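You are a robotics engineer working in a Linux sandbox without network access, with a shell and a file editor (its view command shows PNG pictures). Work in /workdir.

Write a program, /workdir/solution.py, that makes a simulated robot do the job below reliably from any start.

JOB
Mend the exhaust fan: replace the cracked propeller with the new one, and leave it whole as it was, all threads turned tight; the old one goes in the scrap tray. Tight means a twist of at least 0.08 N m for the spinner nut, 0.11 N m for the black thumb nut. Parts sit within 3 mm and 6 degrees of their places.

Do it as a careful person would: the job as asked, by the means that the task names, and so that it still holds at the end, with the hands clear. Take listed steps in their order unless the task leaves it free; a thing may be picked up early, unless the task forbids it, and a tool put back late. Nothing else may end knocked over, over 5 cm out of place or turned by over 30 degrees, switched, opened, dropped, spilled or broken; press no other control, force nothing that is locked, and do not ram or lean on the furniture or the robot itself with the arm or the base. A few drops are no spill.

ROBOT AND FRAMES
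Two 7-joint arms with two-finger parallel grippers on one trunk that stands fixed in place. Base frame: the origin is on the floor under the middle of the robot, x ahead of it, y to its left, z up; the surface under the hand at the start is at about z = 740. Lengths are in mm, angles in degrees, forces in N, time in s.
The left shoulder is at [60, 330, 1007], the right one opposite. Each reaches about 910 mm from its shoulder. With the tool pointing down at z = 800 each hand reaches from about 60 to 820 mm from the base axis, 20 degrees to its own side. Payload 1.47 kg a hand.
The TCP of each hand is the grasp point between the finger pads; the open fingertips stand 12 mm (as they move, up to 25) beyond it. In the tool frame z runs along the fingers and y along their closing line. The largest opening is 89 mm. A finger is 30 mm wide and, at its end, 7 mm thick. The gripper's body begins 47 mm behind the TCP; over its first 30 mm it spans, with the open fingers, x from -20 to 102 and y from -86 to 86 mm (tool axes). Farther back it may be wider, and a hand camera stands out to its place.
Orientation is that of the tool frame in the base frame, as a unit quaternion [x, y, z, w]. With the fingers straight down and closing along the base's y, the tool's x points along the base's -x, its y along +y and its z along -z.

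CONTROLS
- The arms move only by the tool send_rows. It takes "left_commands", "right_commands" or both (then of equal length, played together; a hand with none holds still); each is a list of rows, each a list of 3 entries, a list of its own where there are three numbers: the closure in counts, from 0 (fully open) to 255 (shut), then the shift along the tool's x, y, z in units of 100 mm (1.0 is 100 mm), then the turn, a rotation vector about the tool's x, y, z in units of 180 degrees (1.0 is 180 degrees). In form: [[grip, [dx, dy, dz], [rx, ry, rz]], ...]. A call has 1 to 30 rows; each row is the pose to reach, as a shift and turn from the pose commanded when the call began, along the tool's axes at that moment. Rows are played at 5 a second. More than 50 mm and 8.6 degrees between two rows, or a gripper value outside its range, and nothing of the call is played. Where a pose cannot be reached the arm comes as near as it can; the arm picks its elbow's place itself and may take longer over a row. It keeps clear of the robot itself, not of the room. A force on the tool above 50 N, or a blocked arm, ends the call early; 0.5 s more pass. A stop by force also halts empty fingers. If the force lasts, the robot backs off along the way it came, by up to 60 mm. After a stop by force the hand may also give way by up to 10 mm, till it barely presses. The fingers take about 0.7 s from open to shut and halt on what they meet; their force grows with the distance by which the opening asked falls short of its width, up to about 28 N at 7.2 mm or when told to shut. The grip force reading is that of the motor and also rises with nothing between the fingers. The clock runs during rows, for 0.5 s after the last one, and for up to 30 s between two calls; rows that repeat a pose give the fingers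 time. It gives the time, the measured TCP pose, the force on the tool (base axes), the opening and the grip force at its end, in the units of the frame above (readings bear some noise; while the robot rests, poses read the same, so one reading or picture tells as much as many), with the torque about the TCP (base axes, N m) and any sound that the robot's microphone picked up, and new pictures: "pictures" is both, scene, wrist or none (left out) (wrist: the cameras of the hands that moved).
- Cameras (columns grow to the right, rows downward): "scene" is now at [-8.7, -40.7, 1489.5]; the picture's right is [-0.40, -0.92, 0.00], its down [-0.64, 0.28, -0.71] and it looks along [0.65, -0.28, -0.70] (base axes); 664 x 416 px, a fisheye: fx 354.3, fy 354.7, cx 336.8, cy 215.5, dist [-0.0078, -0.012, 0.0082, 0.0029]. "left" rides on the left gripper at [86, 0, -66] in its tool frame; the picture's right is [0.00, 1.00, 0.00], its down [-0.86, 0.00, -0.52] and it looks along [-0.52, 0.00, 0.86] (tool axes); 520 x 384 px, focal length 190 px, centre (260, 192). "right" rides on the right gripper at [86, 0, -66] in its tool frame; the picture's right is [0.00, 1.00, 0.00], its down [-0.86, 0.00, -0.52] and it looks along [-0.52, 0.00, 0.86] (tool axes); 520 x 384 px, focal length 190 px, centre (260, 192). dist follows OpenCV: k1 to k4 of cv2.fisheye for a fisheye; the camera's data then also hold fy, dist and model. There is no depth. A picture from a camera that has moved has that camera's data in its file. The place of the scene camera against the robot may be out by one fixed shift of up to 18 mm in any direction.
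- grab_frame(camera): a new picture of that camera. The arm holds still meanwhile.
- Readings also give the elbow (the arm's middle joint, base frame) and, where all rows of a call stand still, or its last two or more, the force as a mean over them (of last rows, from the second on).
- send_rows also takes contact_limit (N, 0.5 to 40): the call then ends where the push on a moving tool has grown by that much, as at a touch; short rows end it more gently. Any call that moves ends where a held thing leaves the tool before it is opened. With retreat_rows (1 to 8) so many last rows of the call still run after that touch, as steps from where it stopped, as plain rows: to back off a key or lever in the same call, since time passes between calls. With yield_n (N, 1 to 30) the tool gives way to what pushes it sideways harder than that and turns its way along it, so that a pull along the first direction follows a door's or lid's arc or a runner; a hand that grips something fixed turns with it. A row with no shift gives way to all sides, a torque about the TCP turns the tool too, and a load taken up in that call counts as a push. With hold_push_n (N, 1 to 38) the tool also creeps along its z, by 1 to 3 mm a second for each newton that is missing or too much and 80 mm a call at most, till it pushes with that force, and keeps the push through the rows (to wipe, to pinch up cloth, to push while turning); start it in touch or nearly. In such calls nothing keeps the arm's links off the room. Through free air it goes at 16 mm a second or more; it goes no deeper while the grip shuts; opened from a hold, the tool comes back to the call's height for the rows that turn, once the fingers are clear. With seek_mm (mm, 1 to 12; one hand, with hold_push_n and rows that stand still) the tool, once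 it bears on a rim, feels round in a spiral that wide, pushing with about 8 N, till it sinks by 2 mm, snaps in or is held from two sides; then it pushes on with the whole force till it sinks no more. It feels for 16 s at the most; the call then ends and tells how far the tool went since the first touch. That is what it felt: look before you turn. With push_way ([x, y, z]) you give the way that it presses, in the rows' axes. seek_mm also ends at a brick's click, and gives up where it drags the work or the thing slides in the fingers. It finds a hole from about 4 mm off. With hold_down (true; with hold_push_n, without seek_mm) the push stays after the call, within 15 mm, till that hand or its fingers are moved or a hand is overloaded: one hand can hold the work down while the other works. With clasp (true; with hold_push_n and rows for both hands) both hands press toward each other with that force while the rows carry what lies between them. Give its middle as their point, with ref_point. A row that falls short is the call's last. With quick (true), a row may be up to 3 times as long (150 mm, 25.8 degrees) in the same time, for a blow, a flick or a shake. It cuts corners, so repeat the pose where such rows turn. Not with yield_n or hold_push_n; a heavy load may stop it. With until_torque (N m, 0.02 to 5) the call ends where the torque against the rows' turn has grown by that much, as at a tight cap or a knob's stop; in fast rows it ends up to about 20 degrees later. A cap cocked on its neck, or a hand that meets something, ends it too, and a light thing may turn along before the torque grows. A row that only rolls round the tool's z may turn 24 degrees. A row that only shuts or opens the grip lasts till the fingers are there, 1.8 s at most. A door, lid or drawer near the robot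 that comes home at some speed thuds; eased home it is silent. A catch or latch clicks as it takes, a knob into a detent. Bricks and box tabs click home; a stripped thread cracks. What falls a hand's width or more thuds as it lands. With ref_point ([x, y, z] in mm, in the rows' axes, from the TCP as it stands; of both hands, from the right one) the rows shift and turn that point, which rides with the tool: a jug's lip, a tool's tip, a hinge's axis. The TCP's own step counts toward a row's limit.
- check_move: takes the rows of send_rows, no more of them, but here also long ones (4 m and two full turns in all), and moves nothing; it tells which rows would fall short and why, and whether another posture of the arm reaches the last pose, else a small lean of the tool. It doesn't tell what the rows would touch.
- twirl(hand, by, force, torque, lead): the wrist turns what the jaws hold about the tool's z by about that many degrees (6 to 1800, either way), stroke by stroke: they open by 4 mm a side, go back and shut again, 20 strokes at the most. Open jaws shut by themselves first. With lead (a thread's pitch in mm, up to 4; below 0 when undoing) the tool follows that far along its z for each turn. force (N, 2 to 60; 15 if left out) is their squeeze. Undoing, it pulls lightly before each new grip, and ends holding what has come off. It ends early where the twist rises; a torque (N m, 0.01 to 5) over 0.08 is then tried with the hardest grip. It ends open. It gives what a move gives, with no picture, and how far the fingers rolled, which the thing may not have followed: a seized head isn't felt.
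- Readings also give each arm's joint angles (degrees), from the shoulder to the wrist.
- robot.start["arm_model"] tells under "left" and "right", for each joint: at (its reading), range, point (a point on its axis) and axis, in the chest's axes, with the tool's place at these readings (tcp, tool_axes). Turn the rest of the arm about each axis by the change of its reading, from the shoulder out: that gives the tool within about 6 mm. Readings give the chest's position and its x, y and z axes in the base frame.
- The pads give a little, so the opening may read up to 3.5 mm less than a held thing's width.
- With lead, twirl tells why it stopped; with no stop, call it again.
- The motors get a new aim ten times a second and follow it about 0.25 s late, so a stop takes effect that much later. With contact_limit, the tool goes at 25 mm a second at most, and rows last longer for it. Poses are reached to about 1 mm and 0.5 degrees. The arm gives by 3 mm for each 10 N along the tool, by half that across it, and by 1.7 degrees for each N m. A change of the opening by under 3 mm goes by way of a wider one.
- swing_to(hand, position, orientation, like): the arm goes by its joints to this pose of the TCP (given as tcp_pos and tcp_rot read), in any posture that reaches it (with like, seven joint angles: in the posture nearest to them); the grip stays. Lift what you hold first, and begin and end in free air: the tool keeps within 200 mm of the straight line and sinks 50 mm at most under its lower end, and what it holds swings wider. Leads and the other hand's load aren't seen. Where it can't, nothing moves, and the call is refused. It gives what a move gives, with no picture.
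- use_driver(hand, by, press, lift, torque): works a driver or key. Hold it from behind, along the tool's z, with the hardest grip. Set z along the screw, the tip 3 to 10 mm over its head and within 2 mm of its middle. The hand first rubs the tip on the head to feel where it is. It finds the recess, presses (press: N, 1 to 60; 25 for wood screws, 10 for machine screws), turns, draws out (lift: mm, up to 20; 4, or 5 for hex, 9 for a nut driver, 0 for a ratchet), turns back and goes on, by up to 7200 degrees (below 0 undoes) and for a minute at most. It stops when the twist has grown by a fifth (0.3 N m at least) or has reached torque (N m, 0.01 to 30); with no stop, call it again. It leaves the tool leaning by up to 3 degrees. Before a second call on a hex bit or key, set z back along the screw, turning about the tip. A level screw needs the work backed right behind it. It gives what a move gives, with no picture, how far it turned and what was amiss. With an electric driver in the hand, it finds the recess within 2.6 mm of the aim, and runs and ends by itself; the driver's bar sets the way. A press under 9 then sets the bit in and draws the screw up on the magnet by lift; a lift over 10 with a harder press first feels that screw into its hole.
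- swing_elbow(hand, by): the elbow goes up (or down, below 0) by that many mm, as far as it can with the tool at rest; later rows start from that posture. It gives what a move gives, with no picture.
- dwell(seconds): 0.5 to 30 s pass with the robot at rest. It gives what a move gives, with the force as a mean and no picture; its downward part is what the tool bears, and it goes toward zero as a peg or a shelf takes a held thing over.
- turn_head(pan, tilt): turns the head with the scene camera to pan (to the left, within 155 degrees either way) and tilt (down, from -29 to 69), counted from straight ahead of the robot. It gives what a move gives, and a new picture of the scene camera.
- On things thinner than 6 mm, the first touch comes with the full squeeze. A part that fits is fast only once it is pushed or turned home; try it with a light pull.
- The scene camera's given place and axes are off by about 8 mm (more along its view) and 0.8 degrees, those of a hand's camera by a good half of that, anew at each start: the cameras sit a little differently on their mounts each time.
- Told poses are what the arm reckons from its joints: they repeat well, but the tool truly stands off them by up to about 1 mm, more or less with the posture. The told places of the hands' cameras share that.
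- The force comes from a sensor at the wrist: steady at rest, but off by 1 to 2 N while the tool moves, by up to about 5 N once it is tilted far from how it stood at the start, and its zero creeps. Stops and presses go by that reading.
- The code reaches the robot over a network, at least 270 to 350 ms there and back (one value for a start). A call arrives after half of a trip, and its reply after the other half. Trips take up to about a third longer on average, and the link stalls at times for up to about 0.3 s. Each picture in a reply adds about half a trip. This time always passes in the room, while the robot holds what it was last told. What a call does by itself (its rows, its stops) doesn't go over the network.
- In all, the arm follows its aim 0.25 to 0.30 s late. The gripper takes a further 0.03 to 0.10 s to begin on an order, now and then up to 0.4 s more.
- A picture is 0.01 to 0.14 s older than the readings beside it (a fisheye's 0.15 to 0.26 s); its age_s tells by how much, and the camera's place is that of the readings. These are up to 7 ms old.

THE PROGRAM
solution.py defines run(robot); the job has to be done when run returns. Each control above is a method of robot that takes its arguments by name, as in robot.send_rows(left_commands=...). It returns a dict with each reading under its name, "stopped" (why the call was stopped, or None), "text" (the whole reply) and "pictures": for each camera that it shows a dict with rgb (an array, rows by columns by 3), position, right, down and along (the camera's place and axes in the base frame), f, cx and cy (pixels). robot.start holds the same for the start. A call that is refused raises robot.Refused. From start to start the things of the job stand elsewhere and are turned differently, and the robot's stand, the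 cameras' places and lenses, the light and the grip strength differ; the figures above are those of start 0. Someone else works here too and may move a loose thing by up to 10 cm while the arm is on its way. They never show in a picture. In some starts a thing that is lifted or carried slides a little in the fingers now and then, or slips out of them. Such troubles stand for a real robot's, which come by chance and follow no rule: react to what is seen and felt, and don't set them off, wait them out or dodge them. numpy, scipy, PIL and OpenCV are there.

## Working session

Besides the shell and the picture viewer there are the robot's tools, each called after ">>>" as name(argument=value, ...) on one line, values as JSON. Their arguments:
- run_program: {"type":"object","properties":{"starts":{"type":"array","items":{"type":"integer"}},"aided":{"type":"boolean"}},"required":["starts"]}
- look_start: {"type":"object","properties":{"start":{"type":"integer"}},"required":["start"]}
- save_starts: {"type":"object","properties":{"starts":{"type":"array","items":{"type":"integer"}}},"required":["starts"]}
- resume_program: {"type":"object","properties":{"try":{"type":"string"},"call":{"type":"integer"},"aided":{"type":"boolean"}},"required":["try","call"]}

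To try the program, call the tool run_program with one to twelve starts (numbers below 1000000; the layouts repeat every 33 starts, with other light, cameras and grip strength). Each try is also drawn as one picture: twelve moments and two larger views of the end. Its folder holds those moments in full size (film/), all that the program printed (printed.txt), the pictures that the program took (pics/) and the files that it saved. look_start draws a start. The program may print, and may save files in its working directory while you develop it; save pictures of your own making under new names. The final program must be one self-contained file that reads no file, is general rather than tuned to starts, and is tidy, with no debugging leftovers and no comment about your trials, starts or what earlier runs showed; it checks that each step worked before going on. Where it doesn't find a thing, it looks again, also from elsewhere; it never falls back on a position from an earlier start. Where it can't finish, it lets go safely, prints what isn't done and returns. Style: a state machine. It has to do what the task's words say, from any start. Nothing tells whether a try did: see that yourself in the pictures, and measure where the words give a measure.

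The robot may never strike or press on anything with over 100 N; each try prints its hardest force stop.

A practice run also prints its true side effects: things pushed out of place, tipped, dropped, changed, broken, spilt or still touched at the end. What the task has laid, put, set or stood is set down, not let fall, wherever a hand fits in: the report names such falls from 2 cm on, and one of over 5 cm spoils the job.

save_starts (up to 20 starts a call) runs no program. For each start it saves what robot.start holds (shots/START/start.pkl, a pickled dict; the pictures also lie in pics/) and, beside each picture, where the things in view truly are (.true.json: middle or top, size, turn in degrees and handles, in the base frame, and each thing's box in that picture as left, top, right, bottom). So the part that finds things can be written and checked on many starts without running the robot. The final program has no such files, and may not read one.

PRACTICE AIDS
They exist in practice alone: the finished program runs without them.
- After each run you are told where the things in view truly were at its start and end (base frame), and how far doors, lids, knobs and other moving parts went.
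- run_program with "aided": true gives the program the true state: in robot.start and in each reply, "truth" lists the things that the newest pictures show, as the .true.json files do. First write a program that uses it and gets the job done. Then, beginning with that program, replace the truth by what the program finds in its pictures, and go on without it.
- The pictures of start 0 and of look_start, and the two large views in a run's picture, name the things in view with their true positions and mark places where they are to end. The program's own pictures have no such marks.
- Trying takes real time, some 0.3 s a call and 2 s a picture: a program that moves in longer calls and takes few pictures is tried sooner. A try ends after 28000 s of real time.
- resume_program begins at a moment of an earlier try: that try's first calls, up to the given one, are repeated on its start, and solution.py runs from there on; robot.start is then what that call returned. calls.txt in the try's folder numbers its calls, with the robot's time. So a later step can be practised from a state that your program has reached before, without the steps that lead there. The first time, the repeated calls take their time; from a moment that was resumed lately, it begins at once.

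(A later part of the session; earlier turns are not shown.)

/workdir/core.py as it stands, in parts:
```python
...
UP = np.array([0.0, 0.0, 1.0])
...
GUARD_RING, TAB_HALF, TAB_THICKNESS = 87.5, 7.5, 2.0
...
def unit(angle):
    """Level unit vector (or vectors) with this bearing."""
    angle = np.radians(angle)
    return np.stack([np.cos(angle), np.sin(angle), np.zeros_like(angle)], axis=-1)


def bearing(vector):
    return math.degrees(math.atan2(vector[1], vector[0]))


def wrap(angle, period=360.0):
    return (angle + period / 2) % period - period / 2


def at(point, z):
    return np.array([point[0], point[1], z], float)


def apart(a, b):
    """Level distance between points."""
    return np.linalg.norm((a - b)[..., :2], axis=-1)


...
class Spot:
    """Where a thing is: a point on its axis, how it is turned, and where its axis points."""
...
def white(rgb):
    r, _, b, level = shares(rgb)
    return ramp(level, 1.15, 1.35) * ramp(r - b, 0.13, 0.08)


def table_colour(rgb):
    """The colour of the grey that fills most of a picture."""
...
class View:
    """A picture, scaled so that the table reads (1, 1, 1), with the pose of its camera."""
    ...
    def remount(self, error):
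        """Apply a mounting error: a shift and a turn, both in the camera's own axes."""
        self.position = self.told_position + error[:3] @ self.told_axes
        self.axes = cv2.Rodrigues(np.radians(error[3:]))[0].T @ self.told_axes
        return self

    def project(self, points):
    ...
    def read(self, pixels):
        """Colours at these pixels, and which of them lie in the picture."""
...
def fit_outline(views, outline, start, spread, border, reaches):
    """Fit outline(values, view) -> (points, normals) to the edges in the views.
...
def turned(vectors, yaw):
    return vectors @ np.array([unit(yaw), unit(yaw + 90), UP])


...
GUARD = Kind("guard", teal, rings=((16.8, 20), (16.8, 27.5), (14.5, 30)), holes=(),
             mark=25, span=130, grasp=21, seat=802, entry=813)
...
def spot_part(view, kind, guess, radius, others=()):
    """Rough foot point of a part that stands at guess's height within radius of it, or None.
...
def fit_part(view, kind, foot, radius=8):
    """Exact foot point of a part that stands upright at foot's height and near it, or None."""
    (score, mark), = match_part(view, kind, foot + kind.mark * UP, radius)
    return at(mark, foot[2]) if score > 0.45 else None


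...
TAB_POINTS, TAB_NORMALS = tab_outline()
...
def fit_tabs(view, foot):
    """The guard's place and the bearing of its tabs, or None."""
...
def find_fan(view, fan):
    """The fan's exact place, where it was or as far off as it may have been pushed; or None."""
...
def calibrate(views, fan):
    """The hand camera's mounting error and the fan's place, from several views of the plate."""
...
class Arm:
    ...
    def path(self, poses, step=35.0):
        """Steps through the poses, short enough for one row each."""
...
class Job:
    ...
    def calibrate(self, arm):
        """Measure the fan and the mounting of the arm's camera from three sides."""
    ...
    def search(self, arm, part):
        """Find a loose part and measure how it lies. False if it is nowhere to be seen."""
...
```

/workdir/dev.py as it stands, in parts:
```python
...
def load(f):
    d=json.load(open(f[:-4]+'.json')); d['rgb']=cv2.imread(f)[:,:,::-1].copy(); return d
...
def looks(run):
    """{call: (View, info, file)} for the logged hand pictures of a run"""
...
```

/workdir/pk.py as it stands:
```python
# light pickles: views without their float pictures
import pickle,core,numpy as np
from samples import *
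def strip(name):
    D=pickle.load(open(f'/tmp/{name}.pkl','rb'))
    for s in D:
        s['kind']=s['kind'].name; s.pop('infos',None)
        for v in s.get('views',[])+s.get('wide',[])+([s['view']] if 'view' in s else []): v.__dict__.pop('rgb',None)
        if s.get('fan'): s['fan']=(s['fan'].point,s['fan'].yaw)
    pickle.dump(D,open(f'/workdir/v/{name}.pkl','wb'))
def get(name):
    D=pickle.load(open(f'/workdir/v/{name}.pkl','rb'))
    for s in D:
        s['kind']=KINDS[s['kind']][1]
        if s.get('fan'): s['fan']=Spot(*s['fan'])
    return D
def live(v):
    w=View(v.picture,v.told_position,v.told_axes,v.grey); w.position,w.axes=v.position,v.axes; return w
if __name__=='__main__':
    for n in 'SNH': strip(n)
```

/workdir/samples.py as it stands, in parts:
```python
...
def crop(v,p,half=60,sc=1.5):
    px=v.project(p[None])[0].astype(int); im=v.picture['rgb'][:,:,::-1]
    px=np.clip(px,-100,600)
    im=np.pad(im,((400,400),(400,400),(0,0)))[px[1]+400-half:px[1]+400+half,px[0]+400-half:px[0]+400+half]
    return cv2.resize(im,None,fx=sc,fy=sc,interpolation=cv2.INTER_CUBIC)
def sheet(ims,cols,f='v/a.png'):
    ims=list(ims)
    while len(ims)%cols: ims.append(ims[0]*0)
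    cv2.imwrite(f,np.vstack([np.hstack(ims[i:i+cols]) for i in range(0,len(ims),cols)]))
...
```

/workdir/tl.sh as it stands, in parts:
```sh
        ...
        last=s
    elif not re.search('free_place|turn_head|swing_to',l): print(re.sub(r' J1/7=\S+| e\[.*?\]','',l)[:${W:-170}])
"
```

```bash
cd /workdir && cat samples.py | head -60; awk '$1>=185 && $1<=206' runs/022_start108/calls.txt | awk '{printf "%s:%s:%s ", $1,$2,$4}'; echo; grep -h -A12 "OFFER" runs/023_start108/log.txt | grep -v truth | cut -c1-200 | sed -n 24,42p
```

```text
from dev import *; import core
from core import *
KINDS={'thumb nut':('black thumb nut',NUT),'spinner nut':('spinner nut',SPINNER),'guard':('small wire guard',GUARD),'cracked propeller':('cracked propeller',OLD),'new propeller':('new propeller',NEW)}
def samples(runs=None):
    out=[]
    for run in runs or sorted(r[5:] for r in glob.glob('runs/015_*')):
        A=looks(run); wide=[]; drop=None
        for l in open(f'runs/{run}/log.txt'):
            c=int(l.split()[0]) if l.split() and l.split()[0].isdigit() else None
            if ' WIDE ' in l: wide.append(c)
            if ' DROPPED ' in l: drop=l.split('[')[1].strip()
            if ' UNSEEN ' in l: print(run,l.strip(),drop); wide=[]
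            m=re.search(r'SAMPLE (.*?) \[(.*)\]',l)
            if m:
                tn,kind=KINDS[m[1]]; p=np.array([float(x) for x in m[2].split()])
                ks=[k for k in A if k<=c][-3:]
                T=[t for k in wide+ks for t in A[k][1]['truth'] if t['name']==tn and np.linalg.norm(np.array(t['centre'])-p)<8]
                F=[t for k in ks for t in A[k][1]['truth'] if t['name']=='exhaust fan']
                fan=Spot(at(F[0]['centre'],802),F[0]['yaw']+225) if F else None
                out.append(dict(run=run,kind=kind,truth=T[-1],p=np.array(T[-1]['centre']),ks=ks,views=[A[k][0] for k in ks],wide=[A[k][0] for k in wide],fan=fan,drop=drop,infos=[A[k][1] for k in ks])); wide=[]
    return out
def crop(v,p,half=60,sc=1.5):
    px=v.project(p[None])[0].astype(int); im=v.picture['rgb'][:,:,::-1]
    px=np.clip(px,-100,600)
    im=np.pad(im,((400,400),(400,400),(0,0)))[px[1]+400-half:px[1]+400+half,px[0]+400-half:px[0]+400+half]
    return cv2.resize(im,None,fx=sc,fy=sc,interpolation=cv2.INTER_CUBIC)
def sheet(ims,cols,f='v/a.png'):
    ims=list(ims)
    while len(ims)%cols: ims.append(ims[0]*0)
    cv2.imwrite(f,np.vstack([np.hstack(ims[i:i+cols]) for i in range(0,len(ims),cols)]))
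if __name__=='__main__':
    S=samples(); pickle.dump(S,open('/tmp/S.pkl','wb')); ims=[]
    for i,s in enumerate(S):
        rel=s['p']-at(s['fan'].point,0) if s['fan'] else None
        print(i,s['run'][4:],s['kind'].name,'drop',s['drop'],'-> rel',rel,'tilt',s['truth'].get('tilt'),'off',round(off_plate(s['fan'],s['p'])) if s['fan'] else None)
        if s['kind'].pitch and off_plate(s['fan'],s['p'])<45:
            for v in s['views']:
                im=crop(v,s['p'],40,2); cv2.putText(im,str(i),(4,16),0,0.55,(0,0,255),2); ims.append(im)
    sheet(ims,12)
185:621.8:send_rows 186:623.6:send_rows 187:625.5:send_rows 188:627.5:send_rows 189:629.2:send_rows 190:630.8:send_rows 191:632.5:send_rows 192:634.5:send_rows 193:639.0:send_rows 194:642.1:send_rows 195:645.3:send_rows 196:648.4:send_rows 197:651.5:send_rows 198:654.6:send_rows 199:657.7:send_rows 200:660.7:send_rows 201:662.4:send_rows 202:665.5:send_rows 203:667.1:send_rows 204:668.9:send_rows 205:672.9:send_rows 206:674.8:send_rows 
 173  572.7   turn_freely r n13 <[650.9 -10.7 802.1] 327.4 0> e[0.6 -0.7 -0.2] F[-0.8 1.3 0.2] Tz0.000 w33.4 J1/7=7/-104 
--
 206  679.1 OFFER right f
 207  683.6   look r n18 <[650.2 -10.7 855.9] 224.7 0> e[-0.1 -0.7 -0.1] F[-0.8 0.3 0.1] Tz0.010 w33.8 J1/7=12/-6 
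 207  683.6     find_fan(([650.3 -10.0 802.0] 134.77)) -> ([650.35 -10.17 802.00] 134.87)
 207  683.6     fit_part[check_hold](guard, [650.2 -10.7 834.9]) -> [0.50 0.50]
 207  683.6     fit_tabs([650.2 -10.7 834.9]) -> ([649.94 -11.04 834.90] 134.62)
 208  685.5   move r n4 <[650.3 -10.6 842.0] 224.7 0> e[-0.1 -0.4 0.0] F[-1.1 0.7 -0.1] Tz0.000 w33.8 J1/7=12/-6 
 209  688.8   feel r n12 <[650.7 -10.7 825.8] 224.7 0> e[0.3 -0.5 -0.2] F[-1.2 0.9 -0.2] Tz0.000 w33.8 J1/7=12/-6 
 210  690.6   feel r n8 <[651.1 -10.5 822.8] 224.7 0> e[0.8 -0.3 4.8] F[-0.6 0.6 0.8] Tz-0.020 w33.8 J1/7=12/-6 ["stopped in row 5 (right hand): the force on the tool changed by as much as was asked; 
 211  692.3   set_grip r n3 <[651.1 -10.5 822.8] 224.7 0> e[0.7 -0.3 -0.0] F[-1.1 0.6 0.8] Tz0.000 w44.8 J1/7=12/-6 
 212  694.2   look r n5 <[650.6 -10.0 868.1] 224.7 0> e[0.3 0.2 0.3] F[-0.9 0.4 0.7] Tz-0.010 w44.8 J1/7=13/-7 
 212  694.2 NUTS_ON 
--
 221  716.7 OFFER left f 119.00
 222  720.2   look l n13 <[564.4 75.5 836.2] 153.1 0> e[-0.2 -0.5 -0.3] F[0.0 -0.7 0.1] Tz-0.000 w20.5 J1/7=12/6 
 222  720.2     find_fan(([650.4 -10.2 802.0] 134.87)) -> ([651.51 -10.39 802.00] 135.15)
 222  720.2     fit_part[check_hold](thumb nut, [564.4 75.5 834.7]) -> [0.00 -0.50]
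 223  724.9   move l n18 <[565.3 75.4 822.2] 272.3 0> e[0.0 0.1 -0.3] F[-0.1 -0.6 0.4] Tz0.000 w20.5 J1/7=29/118 
```

```bash
cd /workdir && grep -H "  seek " runs/01[5-9]*/log.txt runs/02*/log.txt | sed -e 's/runs.//; s/.log.txt//' | sed -E 's/ J1\/7=\S+//; s/ Tz\S+//' | cut -c1-330 | awk 'NR<=45' ; grep -H "  seek " runs/01[5-9]*/log.txt runs/02*/log.txt | wc -l
```

```text
019_start11: 278  885.7   seek l n3 <[732.9 5.5 813.5] 208.6 22> e[-0.3 0.5 -2.9] F[-0.2 0.0 0.1] w20.0 ['the left tool went since the first touch: [-0.3, 0.1, -0.1]', 'stopped in row 3 (left hand): it sank and bears again, or is held from two sides']
019_start14: 302  907.5   seek l n3 <[736.0 4.9 814.2] 208.7 22> e[0.7 -0.2 -2.8] F[1.7 -0.9 0.7] w20.1 ['the left tool went since the first touch: [0.9, 0.2, -0.2]', 'stopped in row 3 (left hand): it sank and bears again, or is held from two sides']
019_start24: 172  565.6   seek r n3 <[649.0 88.5 787.5] 215.8 12> e[-1.1 -0.7 -35.3] F[-0.4 0.0 0.0] w31.7 ['the right tool went since the first touch: [-0.9, -0.9, -0.1]', 'stopped in row 3 (right hand): it sank and bears again, or is held from two sides']
019_start24: 237  768.0   seek l n3 <[560.6 175.2 810.3] 281.2 0> e[-2.6 -0.2 -3.5] F[0.2 -0.2 1.3] w20.1 ['the left tool went since the first touch: [-2.7, -0.4, -0.2]', 'stopped in row 3 (left hand): it sank and bears again, or is held from two sides']
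019_start24: 295  939.6   seek l n3 <[734.2 4.7 813.3] 208.0 22> e[-0.7 0.2 -3.6] F[-0.3 -0.3 2.2] w20.1 ['the left tool went since the first touch: [-0.9, 0.4, -3.7]', 'stopped in row 3 (left hand): it sank and bears again, or is held from two sides']
019_start25: 221  709.5   seek l n3 <[512.1 177.3 810.2] 280.1 0> e[-0.2 0.2 -3.3] F[1.0 0.3 0.2] w20.5 ['the left tool went since the first touch: [-0.6, 0.5, -3.4]', 'stopped in row 3 (left hand): it sank and bears again, or is held from two sides']
019_start32: 233  745.1   seek l n3 <[563.1 175.8 810.8] 281.4 0> e[-0.8 1.1 -3.6] F[0.1 0.3 0.8] w20.4 ['the left tool went since the first touch: [-0.9, 0.3, -3.6]', 'stopped in row 3 (left hand): it sank and bears again, or is held from two sides']
021_start16: 394 1230.5   seek l n3 <[731.3 4.8 813.5] 207.0 22> e[-2.0 -1.0 -4.3] F[-1.2 -2.0 2.9] w19.9 ['the left tool went since the first touch: [-2.1, -0.5, -0.7]']
021_start18: 294  922.3   seek l n3 <[513.7 76.6 809.8] 269.4 0> e[-0.5 0.6 -4.7] F[-0.2 -0.1 0.6] w19.9 ['the left tool went since the first touch: [-1.0, 1.2, -4.1]', 'stopped in row 3 (left hand): it sank and bears again, or is held from two sides']
021_start2: 297  935.3   seek l n3 <[513.3 127.5 810.0] 275.2 0> e[-1.7 0.3 -3.9] F[-3.1 0.6 2.2] w19.8 ['the left tool went since the first touch: [-1.7, -0.3, -0.3]', 'stopped in row 3 (left hand): it sank and bears again, or is held from two sides']
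021_start6: 342 1012.3   seek l n3 <[507.2 224.6 809.7] 285.8 0> e[-3.5 -1.0 -3.7] F[1.3 -0.5 0.1] w20.1 ['the left tool went since the first touch: [-3.7, -1.2, -0.3]', 'stopped in row 3 (left hand): it sank and bears again, or is held from two sides']
023_start108: 225  734.4   seek l n3 <[564.5 76.1 809.9] 271.9 0> e[-0.8 0.7 -4.1] F[0.8 -0.5 0.7] w20.5 ['the left tool went since the first touch: [-1.2, 0.7, -3.8]', 'stopped in row 3 (left hand): it sank and bears again, or is held from two sides']
12
```

```bash
cd /workdir && cat dev.py | head -50; cat > t35.py <<'E'
from samples import *
import json
def V(run,n,err=None):
    p=json.load(open(f'runs/{run}/pics/{n}.json')); p['rgb']=cv2.imread(f'runs/{run}/pics/{n}.png')[:,:,::-1].copy()
    hand=n.split('_')[1]
    g=table_colour(cv2.imread(f'runs/{run}/pics/000_{hand}.png')[:,:,::-1])
    v=View(p,grey=g)
    return v if err is None else v.remount(err)
if __name__=='__main__':
    run='022_start108'
    vs=[V(run,n) for n in ('056_right','057_right','059_right')]
    err,fan=calibrate(vs,Spot(np.array([650.,-10,802]),135))
    print(err.round(2),fan)
    for n,z in (('248_right',835),('258_right',802),('380_right',802)):
        v=V(run,n,err)
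        f=find_fan(v,fan); print(n,'fan',f.point.round(1),round(f.yaw,2))
        eye=np.array([86,0,-66.]); 
        k=fit_part(v,GUARD,at(f.point,z),20); print(' knob',k)
        t=fit_tabs(v,k); print(' tabs',t.point.round(1),round(t.yaw,2))
        for zz in (z-4,z+4):
            t=fit_tabs(v,at(k,zz)); print('   z',zz,t and (t.point.round(1),round(t.yaw,2)), fit_part(v,GUARD,at(f.point,zz),20))
    im=cv2.imread(f'runs/{run}/pics/248_right.png'); im2=cv2.imread(glob.glob('runs/023_start108/pics/24*_right.png')[0])
E
python3 t35.py; ls runs/023_start108/pics | grep png | tr '\n' ' '
```

```text
import json,glob,pickle,numpy as np,cv2
def load(f):
    d=json.load(open(f[:-4]+'.json')); d['rgb']=cv2.imread(f)[:,:,::-1].copy(); return d
def truth(s):
    T={}
    for f in glob.glob(f'shots/{s%33}/pics/*.true.json'):
        for t in json.load(open(f))['things']: T.setdefault(t['name'],t)
    return T
def pics(run,cam): return sorted(glob.glob(f'runs/{run}/pics/*_{cam}.png'))
S12=[0,1,2,6,7,9,17,19,23,24,26,30]
import re
MOUNT=np.array([[0,1,0],[-.856,0,-.517],[-.517,0,.856]])
def views10(s,h):
    import core
    L=[l for l in open(f'runs/010_start{s}/printed.txt') if l.startswith('play') and f' {h} ' in l]
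    out=[]
    for f,l in zip(pics(f'010_start{s}',h)[1:],L):
        d=load(f); p=np.array(eval(re.search(r' p=(\[.*?\])',l).group(1)))
        R=np.array([d['right'],d['down'],d['along']]).T@MOUNT
        out.append(core.View(d,position=p+R@[86.4,0,-66]))
    return out

def looks(run):
    """{call: (View, info, file)} for the logged hand pictures of a run"""
    import core
    V=pickle.load(open(f'runs/{run}/views.pkl','rb')); out={}
    for h in ('left','right'):
        fs=[(f,json.load(open(f[:-4]+'.json'))) for f in pics(run,h)]
        for c,v in V.items():
            if v['arm']!=h: continue
            best=min(fs,key=lambda x: np.linalg.norm(np.array(x[1]['position'])-v['told'][0])+100*np.abs(np.array([x[1][k] for k in('right','down','along')])-v['told'][1]).sum()+0.001*abs(int(x[0].split('/')[-1].split('_')[0])-c))
            d=load(best[0]); w=core.View(d,*v['told'],v['grey']); w.position,w.axes=v['position'],v['axes']
            if 'opening' in v: w.opening=v['opening']
            out[c]=(w,v,best[0])
    return dict(sorted(out.items()))
def tr(info,name): return [np.array(t.get('centre',t.get('top')),float) for t in (info['truth'] or []) if t['name']==name]
[ 1.41  1.79  3.11 -0.58  0.21  0.14] Spot(point=array([650.56099009,  -9.65273015, 802.        ]), yaw=np.float64(134.88515777144028), axis=array([0., 0., 1.]))
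248_right fan [651.6 -11.3 802. ] 135.04
 knob [650.60072689 -10.82476422 835.        ]
000_left.png 000_right.png 000_scene.png 004_scene.png 005_left.png 007_left.png 008_left.png 010_left.png 047_scene.png 052_left.png 056_right.png 057_right.png 059_right.png 060_right.png 120_scene.png 124_right.png 125_right.png 131_scene.png 135_right.png 136_right.png 137_right.png 166_scene.png 170_right.png 171_right.png 172_right.png 178_right.png 182_right.png 183_right.png 184_right.png 186_right.png 187_right.png 192_right.png 198_right.png 199_right.png 200_right.png 201_right.png 206_right.png 237_right.png 238_right.png 240_right.png 241_right.png 242_right.png 243_right.png 244_right.png 245_right.png 250_right.png 256_right.png 259_left.png 260_left.png 261_left.png 266_left.png 309_right.png 310_right.png 311_right.png 317_right.png 370_right.png Traceback (most recent call last):
  File "/workdir/t35.py", line 19, in <module>
    t=fit_tabs(v,k); print(' tabs',t.point.round(1),round(t.yaw,2))
                                   ^^^^^^^
AttributeError: 'NoneType' object has no attribute 'point'
```

```bash
cd /workdir && cat > t36.py <<'E'
from t35 import *
run='022_start108'
vs=[V(run,n) for n in ('056_right','057_right','059_right')]
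err,fan=calibrate(vs,Spot(np.array([650.,-10,802]),135))
ims=[]
for n,foot in (('240_right',None),('241_right',None),('242_right',None),('248_right',[650.6,-10.8,835]),('258_right',[643,-21,802])):
    v=V(run,n,err)
    if foot is None: foot=spot_part(v,GUARD,np.array([480,-50.,740]),150); foot=fit_part(v,GUARD,foot,20)
    foot=np.array(foot,float)
    angles = np.arange(0.0, 180.0, 1.0)
    runx = np.concatenate([np.arange(-116.0, -95.0, 2.0), np.arange(96.0, 117.0, 2.0)])[:, None, None]
    def whiteness(sideways):
        rgb, seen = v.read(v.project(foot + UP * TAB_THICKNESS + runx * unit(angles) + sideways * unit(angles + 90)))
        return (white(rgb) * seen).mean(axis=0)
    sc=(whiteness(-4) + whiteness(0) + whiteness(4) - whiteness(-12) - whiteness(12)); yaw=angles[sc.argmax()]
    values, agreed = fit_outline([v], lambda w, _: (turned(TAB_POINTS, w[2]) + at(w, foot[2]), turned(TAB_NORMALS, w[2])),[*foot[:2], yaw], (5, 5, 5), tab_border, (6, 3))
    print(n,foot.round(1),yaw,sc.max().round(2),values.round(2),agreed.reshape(2,-1).mean(axis=1), 'hand yaw', bearing(v.told_axes[0]))
    for s in (0,180):
        p=at(values,foot[2])+110*unit(values[2]+s)
        rgb,_=v.read(v.project(p[None]+np.array([[0,0,2.]]))); print('   tab rgb',rgb.round(2), white(rgb))
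        ims.append(crop(v,p,45,3))
sheet(ims,4)
E
python3 t36.py
```

```text
240_right [471.5 -48.5 740. ] 133.0 2.85 [471.39 -47.37 133.03] [1. 1.] hand yaw -45.34031882903045
   tab rgb [[1.68 1.66 1.57]] [1.]
   tab rgb [[2.13 2.09 2.  ]] [1.]
241_right [470.5 -47.5 740. ] 132.0 2.97 [471.01 -47.74 132.96] [1.         0.72727273] hand yaw -45.316010853174966
   tab rgb [[1.61 1.59 1.52]] [1.]
   tab rgb [[1.88 1.86 1.79]] [1.]
242_right [471.  -46.5 740. ] 133.0 2.98 [470.94 -47.14 133.02] [1.         0.66666667] hand yaw -47.05451841233821
   tab rgb [[1.41 1.38 1.32]] [1.]
   tab rgb [[1.93 1.9  1.82]] [1.]
248_right [650.6 -10.8 835. ] 137.0 1.98 [648.76  -8.84 137.46] [0.42424242 0.06060606] hand yaw -45.615798553941296
   tab rgb [[1.45 1.41 1.35]] [1.]
   tab rgb [[1.26 1.22 1.16]] [0.32281637]
258_right [643. -21. 802.] 134.0 3.0 [644.62 -20.77 134.24] [1.         0.93939394] hand yaw -46.08581546127083
   tab rgb [[1.64 1.61 1.53]] [1.]
   tab rgb [[2.03 1.99 1.9 ]] [1.]
```

View /workdir/v/a.png

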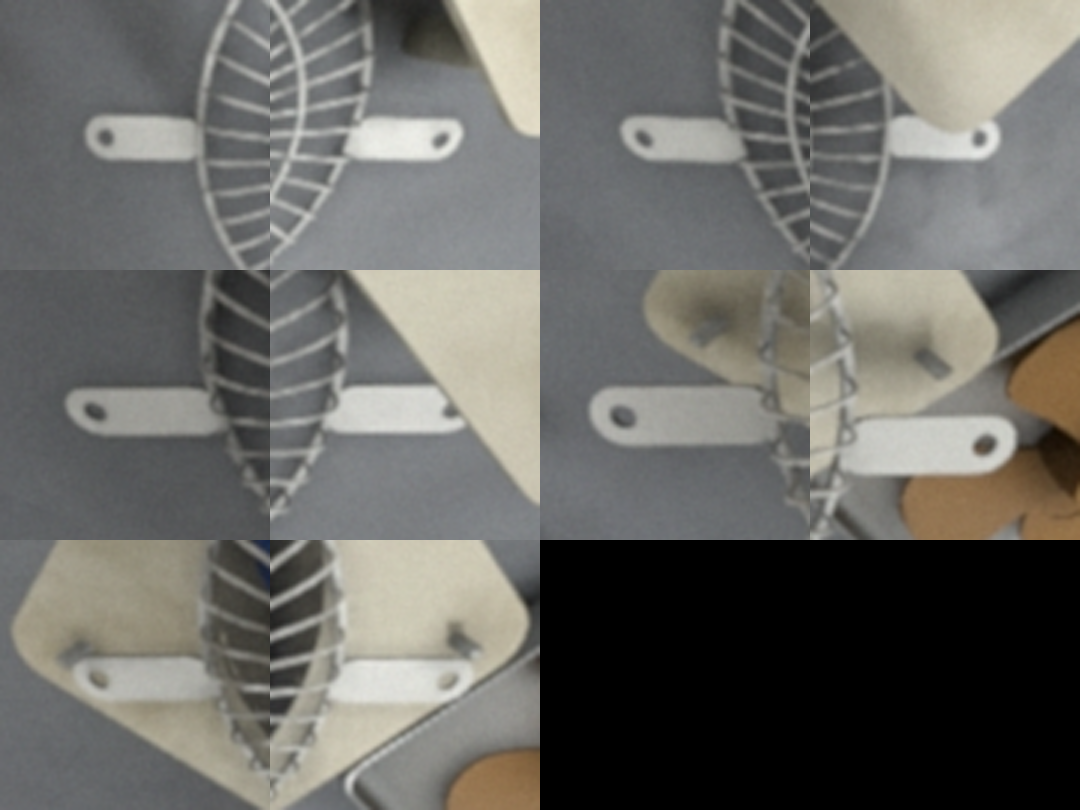

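```bash
cd /workdir && cat > t37.py <<'E'
from t35 import *
import sys,os
run=sys.argv[1]; fan0=Spot(np.array([float(sys.argv[2]),float(sys.argv[3]),802]),135)
names=[os.path.basename(f)[:-4] for f in sorted(glob.glob(f'runs/{run}/pics/*.png'))]
errs={}
for h in ('left','right'):
    ns=[n for n in names if n.endswith(h) and not n.startswith('000')][:3]
    errs[h],_=calibrate([V(run,n) for n in ns],fan0)
fan=fan0
for n in names:
    if n.startswith('000') or 'scene' in n: continue
    v=V(run,n,errs[n.split('_')[1]]); f=find_fan(v,fan)
    if f and v.position[2]<1100 and apart(v.position,f.point)<220: print(n,f.point[:2].round(1),round(f.yaw,1),end=' | '); fan=f
E
python3 t37.py 022_start102 600 90; echo; awk '{printf "%s:%s ", $1,$2}' runs/022_start102/calls.txt | cut -c1800-
```

```text
005_left [599.1  90.2] 135.2 | 007_left [599.   90.3] 135.3 | 008_left [599.2  90.3] 135.3 | 010_left [599.5  90.6] 135.2 | 053_left [597.5  90.5] 135.5 | 119_left [597.7  90.9] 135.1 | 130_left [597.8  91.3] 135.1 | 131_left [597.5  91.2] 135.1 | 167_right [598.3  91.1] 134.8 | 169_right [598.4  91.3] 134.8 | 170_right [598.2  91.2] 134.8 | 172_right [598.3  90.9] 134.8 | 192_right [598.2  91.2] 134.8 | 198_right [598.2  91.2] 134.8 | 208_left [596.5  90.7] 135.2 | 255_left [595.6  90.6] 135.2 | 261_left [595.9  90.6] 135.2 | 270_left [596.   90.7] 135.2 | 318_left [587.8  96.3] 137.8 | 392_left [586.2  97.3] 136.9 | 
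5 195:624.2 196:625.6 197:627.2 198:629.1 199:633.3 200:636.3 201:639.6 202:642.6 203:645.5 204:652.2 205:655.2 206:661.6 207:663.2 208:666.3 209:668.0 210:669.6 211:674.0 212:675.9 213:678.4 214:685.5 215:686.9 216:688.5 217:690.4 218:695.2 219:697.8 220:700.9 221:702.5 222:705.7 223:707.5 224:709.2 225:712.6 226:717.2 227:719.7 228:737.3 229:742.1 230:743.5 231:747.2 232:748.8 233:753.6 234:757.3 235:761.0 236:764.6 237:768.2 238:771.9 239:775.9 240:779.5 241:783.4 242:787.0 243:790.9 244:794.5 245:799.5 246:803.2 247:806.8 248:808.8 249:810.5 250:812.1 251:813.7 252:815.3 253:817.0 254:822.8 255:826.4 256:828.0 257:829.6 258:831.3 259:832.9 260:834.4 261:836.0 262:837.8 263:843.2 264:845.8 265:848.7 266:850.3 267:853.4 268:855.0 269:856.6 270:861.9 271:864.9 272:867.6 273:871.9 274:874.7 275:878.7 276:882.1 277:886.3 278:889.1 279:893.2 280:895.9 281:899.9 282:902.5 283:906.7 284:909.6 285:913.6 286:916.2 287:920.5 288:923.1 289:927.1 290:929.7 291:934.0 292:936.6 293:940.9 294:943.7 295:947.9 296:950.6 297:954.6 298:957.3 299:961.4 300:964.0 301:968.0 302:970.6 303:974.9 304:977.5 305:981.6 306:984.2 307:988.3 308:991.7 309:995.7 310:999.1 311:1003.7 312:1006.3 313:1008.0 314:1009.6 315:1011.2 316:1012.9 317:1014.5 318:1016.0 319:1017.6 320:1019.8 321:1021.4 322:1023.0 323:1024.7 324:1026.3 325:1027.7 326:1030.7 327:1032.3 328:1034.0 329:1035.4 330:1037.0 331:1038.7 332:1040.3 333:1041.8 334:1043.8 335:1045.5 336:1047.1 337:1048.5 338:1050.2 339:1051.8 340:1054.4 341:1057.2 
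```

```bash
cd /workdir && cat > t38.py <<'E'
# guard pictures: held over the fan (hover) and just let go
from samples import *
import os
out=[]
for run in sorted(r[5:] for r in glob.glob('runs/01[4-9]_*')+glob.glob('runs/02[013]_*')):
    if not os.path.exists(f'runs/{run}/views.pkl'): continue
    lines=open(f'runs/{run}/log.txt').read().split('\n')
    want=[]; state=None; fan=None
    for i,l in enumerate(lines):
        t=l.split()
        if len(t)<3 or not t[0].isdigit(): continue
        m=re.search(r'find_fan.*-> \(\[(.*?)\] (\S+?)\)',l)
        if m: fan=([float(x) for x in m[1].split()],float(m[2]))
        m=re.search(r'fit_part\[check_hold\]\(guard, \[(.*?)\]',l)
        if m: want.append(('hover',int(t[0]),fan,[float(x) for x in m[1].split()]))
        if t[2]=='NUTS_ON' and state=='GUARD_ON': want.append(('letgo',int(t[0]),fan,None))
        if t[2].isupper() and t[2] in ('GUARD_ON','NUTS_ON','RECOVER'): state=t[2]
    if not want: continue
    A=looks(run)
    for what,c,fan,foot in want:
        if c in A:
            v=A[c][0]; v.__dict__.pop('rgb'); out.append(dict(run=run,what=what,call=c,fan=fan,foot=foot,view=v,kind='guard',pose=A[c][1]['pose']))
pickle.dump(out,open('v/G.pkl','wb')); print(len(out))
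E
python3 t38.py && cat > t39.py <<'E'
from pk import *
G=get('G'); H=[];Lg=[]
for i,s in enumerate(G):
    v=live(s['view'])
    if s['what']=='hover':
        foot=np.array(s['foot']); k=fit_part(v,GUARD,foot,12); t=fit_tabs(v,foot)
        if k is None or t is None: print(i,s['run'],'hover',k,t); continue
        H.append([*turned(k-foot,-s['pose'][1])[:2],*turned(t.point-foot,-s['pose'][1])[:2]])
        if apart(t.point,foot)>1.8: print(i,s['run'],'hover',np.round(H[-1],1))
    else:
        f=find_fan(v,s['fan']); k=f and fit_part(v,GUARD,f.point,20); t=f and fit_tabs(v,f.point)
        if k is None or t is None: print(i,s['run'],'letgo',f,k,t); continue
        Lg.append([apart(k,f.point),apart(t.point,f.point),abs(wrap(t.yaw-f.yaw,180))])
print(len(H),np.mean(H,0).round(2),np.std(H,0).round(2),np.abs(H).max(0).round(2)); print(len(Lg),np.mean(Lg,0).round(2),np.max(Lg,0).round(2))
E
python3 t39.py
```

```text
76
6 014_start14 hover [-3.2 -0.3 -1.3 -4. ]
43 019_start31 hover [-3.9 -0.4 -2.3  3.3]
39 [-1.4   0.05 -0.38  0.22] [0.79 0.26 0.61 0.98] [3.89 0.72 2.28 4.05]
37 [0.76 0.64 0.15] [1.12 1.13 0.43]
```

```bash
cd /workdir && for r in 020 021; do echo == $r; grep -h TROUBLE runs/${r}_*/log.txt | sed -E 's/.*Trouble\(//' | sort | uniq -c | sort -rn | head -14; done; for s in 1 10 20; do echo == $s; grep -E "DROPPED cracked|find_part\(cracked.*-> \(|TROUBLE|FETCH|free_place" runs/021_start$s/log.txt | grep -A6 "DROPPED cracked" | cut -c1-190 | head -9; done; cat t31.py
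```

```text
== 020
     69 'there is no room on the table for the cracked propeller')
     13 'the thumb nut has left the fingers')
     12 'the guard has left the fingers')
     10 'there is no room on the table for the thumb nut')
     10 'the spinner nut has left the fingers')
      9 'the cracked propeller has left the fingers')
      4 'the thumb nut could not be lifted')
      4 'the new propeller has left the fingers')
      3 'there is no room on the table for the guard')
      1 'the spinner nut could not be lifted')
      1 'the new propeller could not be lifted')
== 021
     29 'no hand gets at the cracked propeller')
     17 'the thumb nut has left the fingers')
     17 'the guard has left the fingers')
     11 'the spinner nut has left the fingers')
     10 'the right hand did not get there: out of reach')
     10 'the cracked propeller has left the fingers')
      9 'the thumb nut is nowhere to be seen')
      7 'the new propeller has left the fingers')
      4 'the thumb nut could not be lifted')
      3 'the thumb nut slides over its stud, so it is upside down')
== 1
 155  504.0 DROPPED cracked propeller [-32.4 67.8 865.5] 12.0
 156  507.9 TROUBLE discard Trouble('the cracked propeller has left the fingers')
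 159  515.5     find_part(cracked propeller, [673.6 38.6 740.0], 40, ()) -> ([676.51 58.03 785.35] -17.59 ax[-0.08 0.40 0.91])
 159  515.5 FETCH cracked propeller
 159  515.5 TROUBLE best_grip Trouble('no hand gets at the cracked propeller')
 162  523.7     find_part(cracked propeller, [676.5 58.0 785.3], 40, ()) -> ([678.70 57.97 786.16] -15.63 ax[-0.18 0.40 0.90])
 162  523.7 FETCH cracked propeller
== 10
 177  574.9 DROPPED cracked propeller [-14.2 46.7 865.5] 12.0
 178  578.9 TROUBLE discard Trouble('the cracked propeller has left the fingers')
 181  586.3     find_part(cracked propeller, [657.8 62.4 740.0], 40, ()) -> ([667.65 58.24 785.34] -12.23 ax[-0.19 0.43 0.88])
 181  586.3 FETCH cracked propeller
 181  586.3 TROUBLE best_grip Trouble('no hand gets at the cracked propeller')
 184  594.1     find_part(cracked propeller, [667.7 58.2 785.3], 40, ()) -> ([666.62 59.01 783.70] -12.02 ax[-0.18 0.40 0.90])
 184  594.1 FETCH cracked propeller
== 20
 182  624.2 DROPPED cracked propeller [-11.2 21.9 865.5] 12.0
 183  627.7 TROUBLE discard Trouble('the cracked propeller has left the fingers')
 188  642.4     find_part(cracked propeller, [601.3 136.8 740.0], 40, ()) -> ([608.03 126.77 779.83] -5.25 ax[0.46 -0.41 0.79])
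 188  642.4 FETCH cracked propeller
 188  642.4 TROUBLE best_grip Trouble('no hand gets at the cracked propeller')
 192  654.5     find_part(cracked propeller, [608.0 126.8 779.8], 40, ()) -> ([607.33 126.63 777.31] -5.65 ax[0.46 -0.41 0.79])
 192  654.5 FETCH cracked propeller
from pk import *
import sys,time,itertools,pickle
class R:
    Refused=ValueError
    def __init__(s,st): s.start=st
    def check_move(s,**k): assert len(list(k.values())[0])<=30; return {'text':'every row is in reach'}
st=pickle.load(open('shots/0/start.pkl','rb'))
rng=np.random.default_rng(1)
for i,s in enumerate(get('S')):
    kind=s['kind']; views=[live(v) for v in s['views']]
    if not s['fan']: continue
    guess=at(s['p']+rng.uniform(-15,15,3),740)
    twins=[at(q,804) for q in studs(s['fan'])] if kind is NUT else ()
    sp=first_of(find_part(list(pair),kind,guess,r,twins) for pair in itertools.combinations(views,2) for r in (40,150))
    if sp is None: print(i,kind.name,'none'); continue
    job=Job(R(st)); job.fan=s['fan']; job.ready=lambda a:a
    for a in job.arms:
        tip=np.array([380.,400*a.side,975]); a.pose=Pose(tip,a.facing(tip)); a.aim=a.pose.tool()
    part={NUT:job.nuts[0],GUARD:job.guard,SPINNER:job.spinner,OLD:job.old}[kind]
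    for p in job.parts:
        if p is part: break
        p.place=Place.TABLE
    if kind is NUT: job.nuts[1].place=Place.TABLE
    part.place=Place.LOST; part.spot=sp
    if sp.yaw is None: sp.yaw=0
    t0=time.time()
    rel=turned(sp.point+kind.mark*sp.axis-at(job.fan.point,0),-job.fan.yaw-45)
    head=f"{i} {kind.name[:7]} rel {np.round(rel)} tilt {math.degrees(math.acos(sp.axis[2])):.0f}"
    if job.stands_free(part): print(head,'free'); continue
    try:
        arm,pose,line,level=job.best_grip(part)
        print(head,arm.name,'d',np.round(pose.tip-sp.point-kind.mark*sp.axis),'yaw %.0f lean %.0f level %.0f'%(pose.yaw-arm.facing(pose.tip),pose.lean,level),'UP' if line is UP else 'along','%.1fs'%(time.time()-t0))
    except Trouble as e: print(head,e,'%.1fs'%(time.time()-t0))
```

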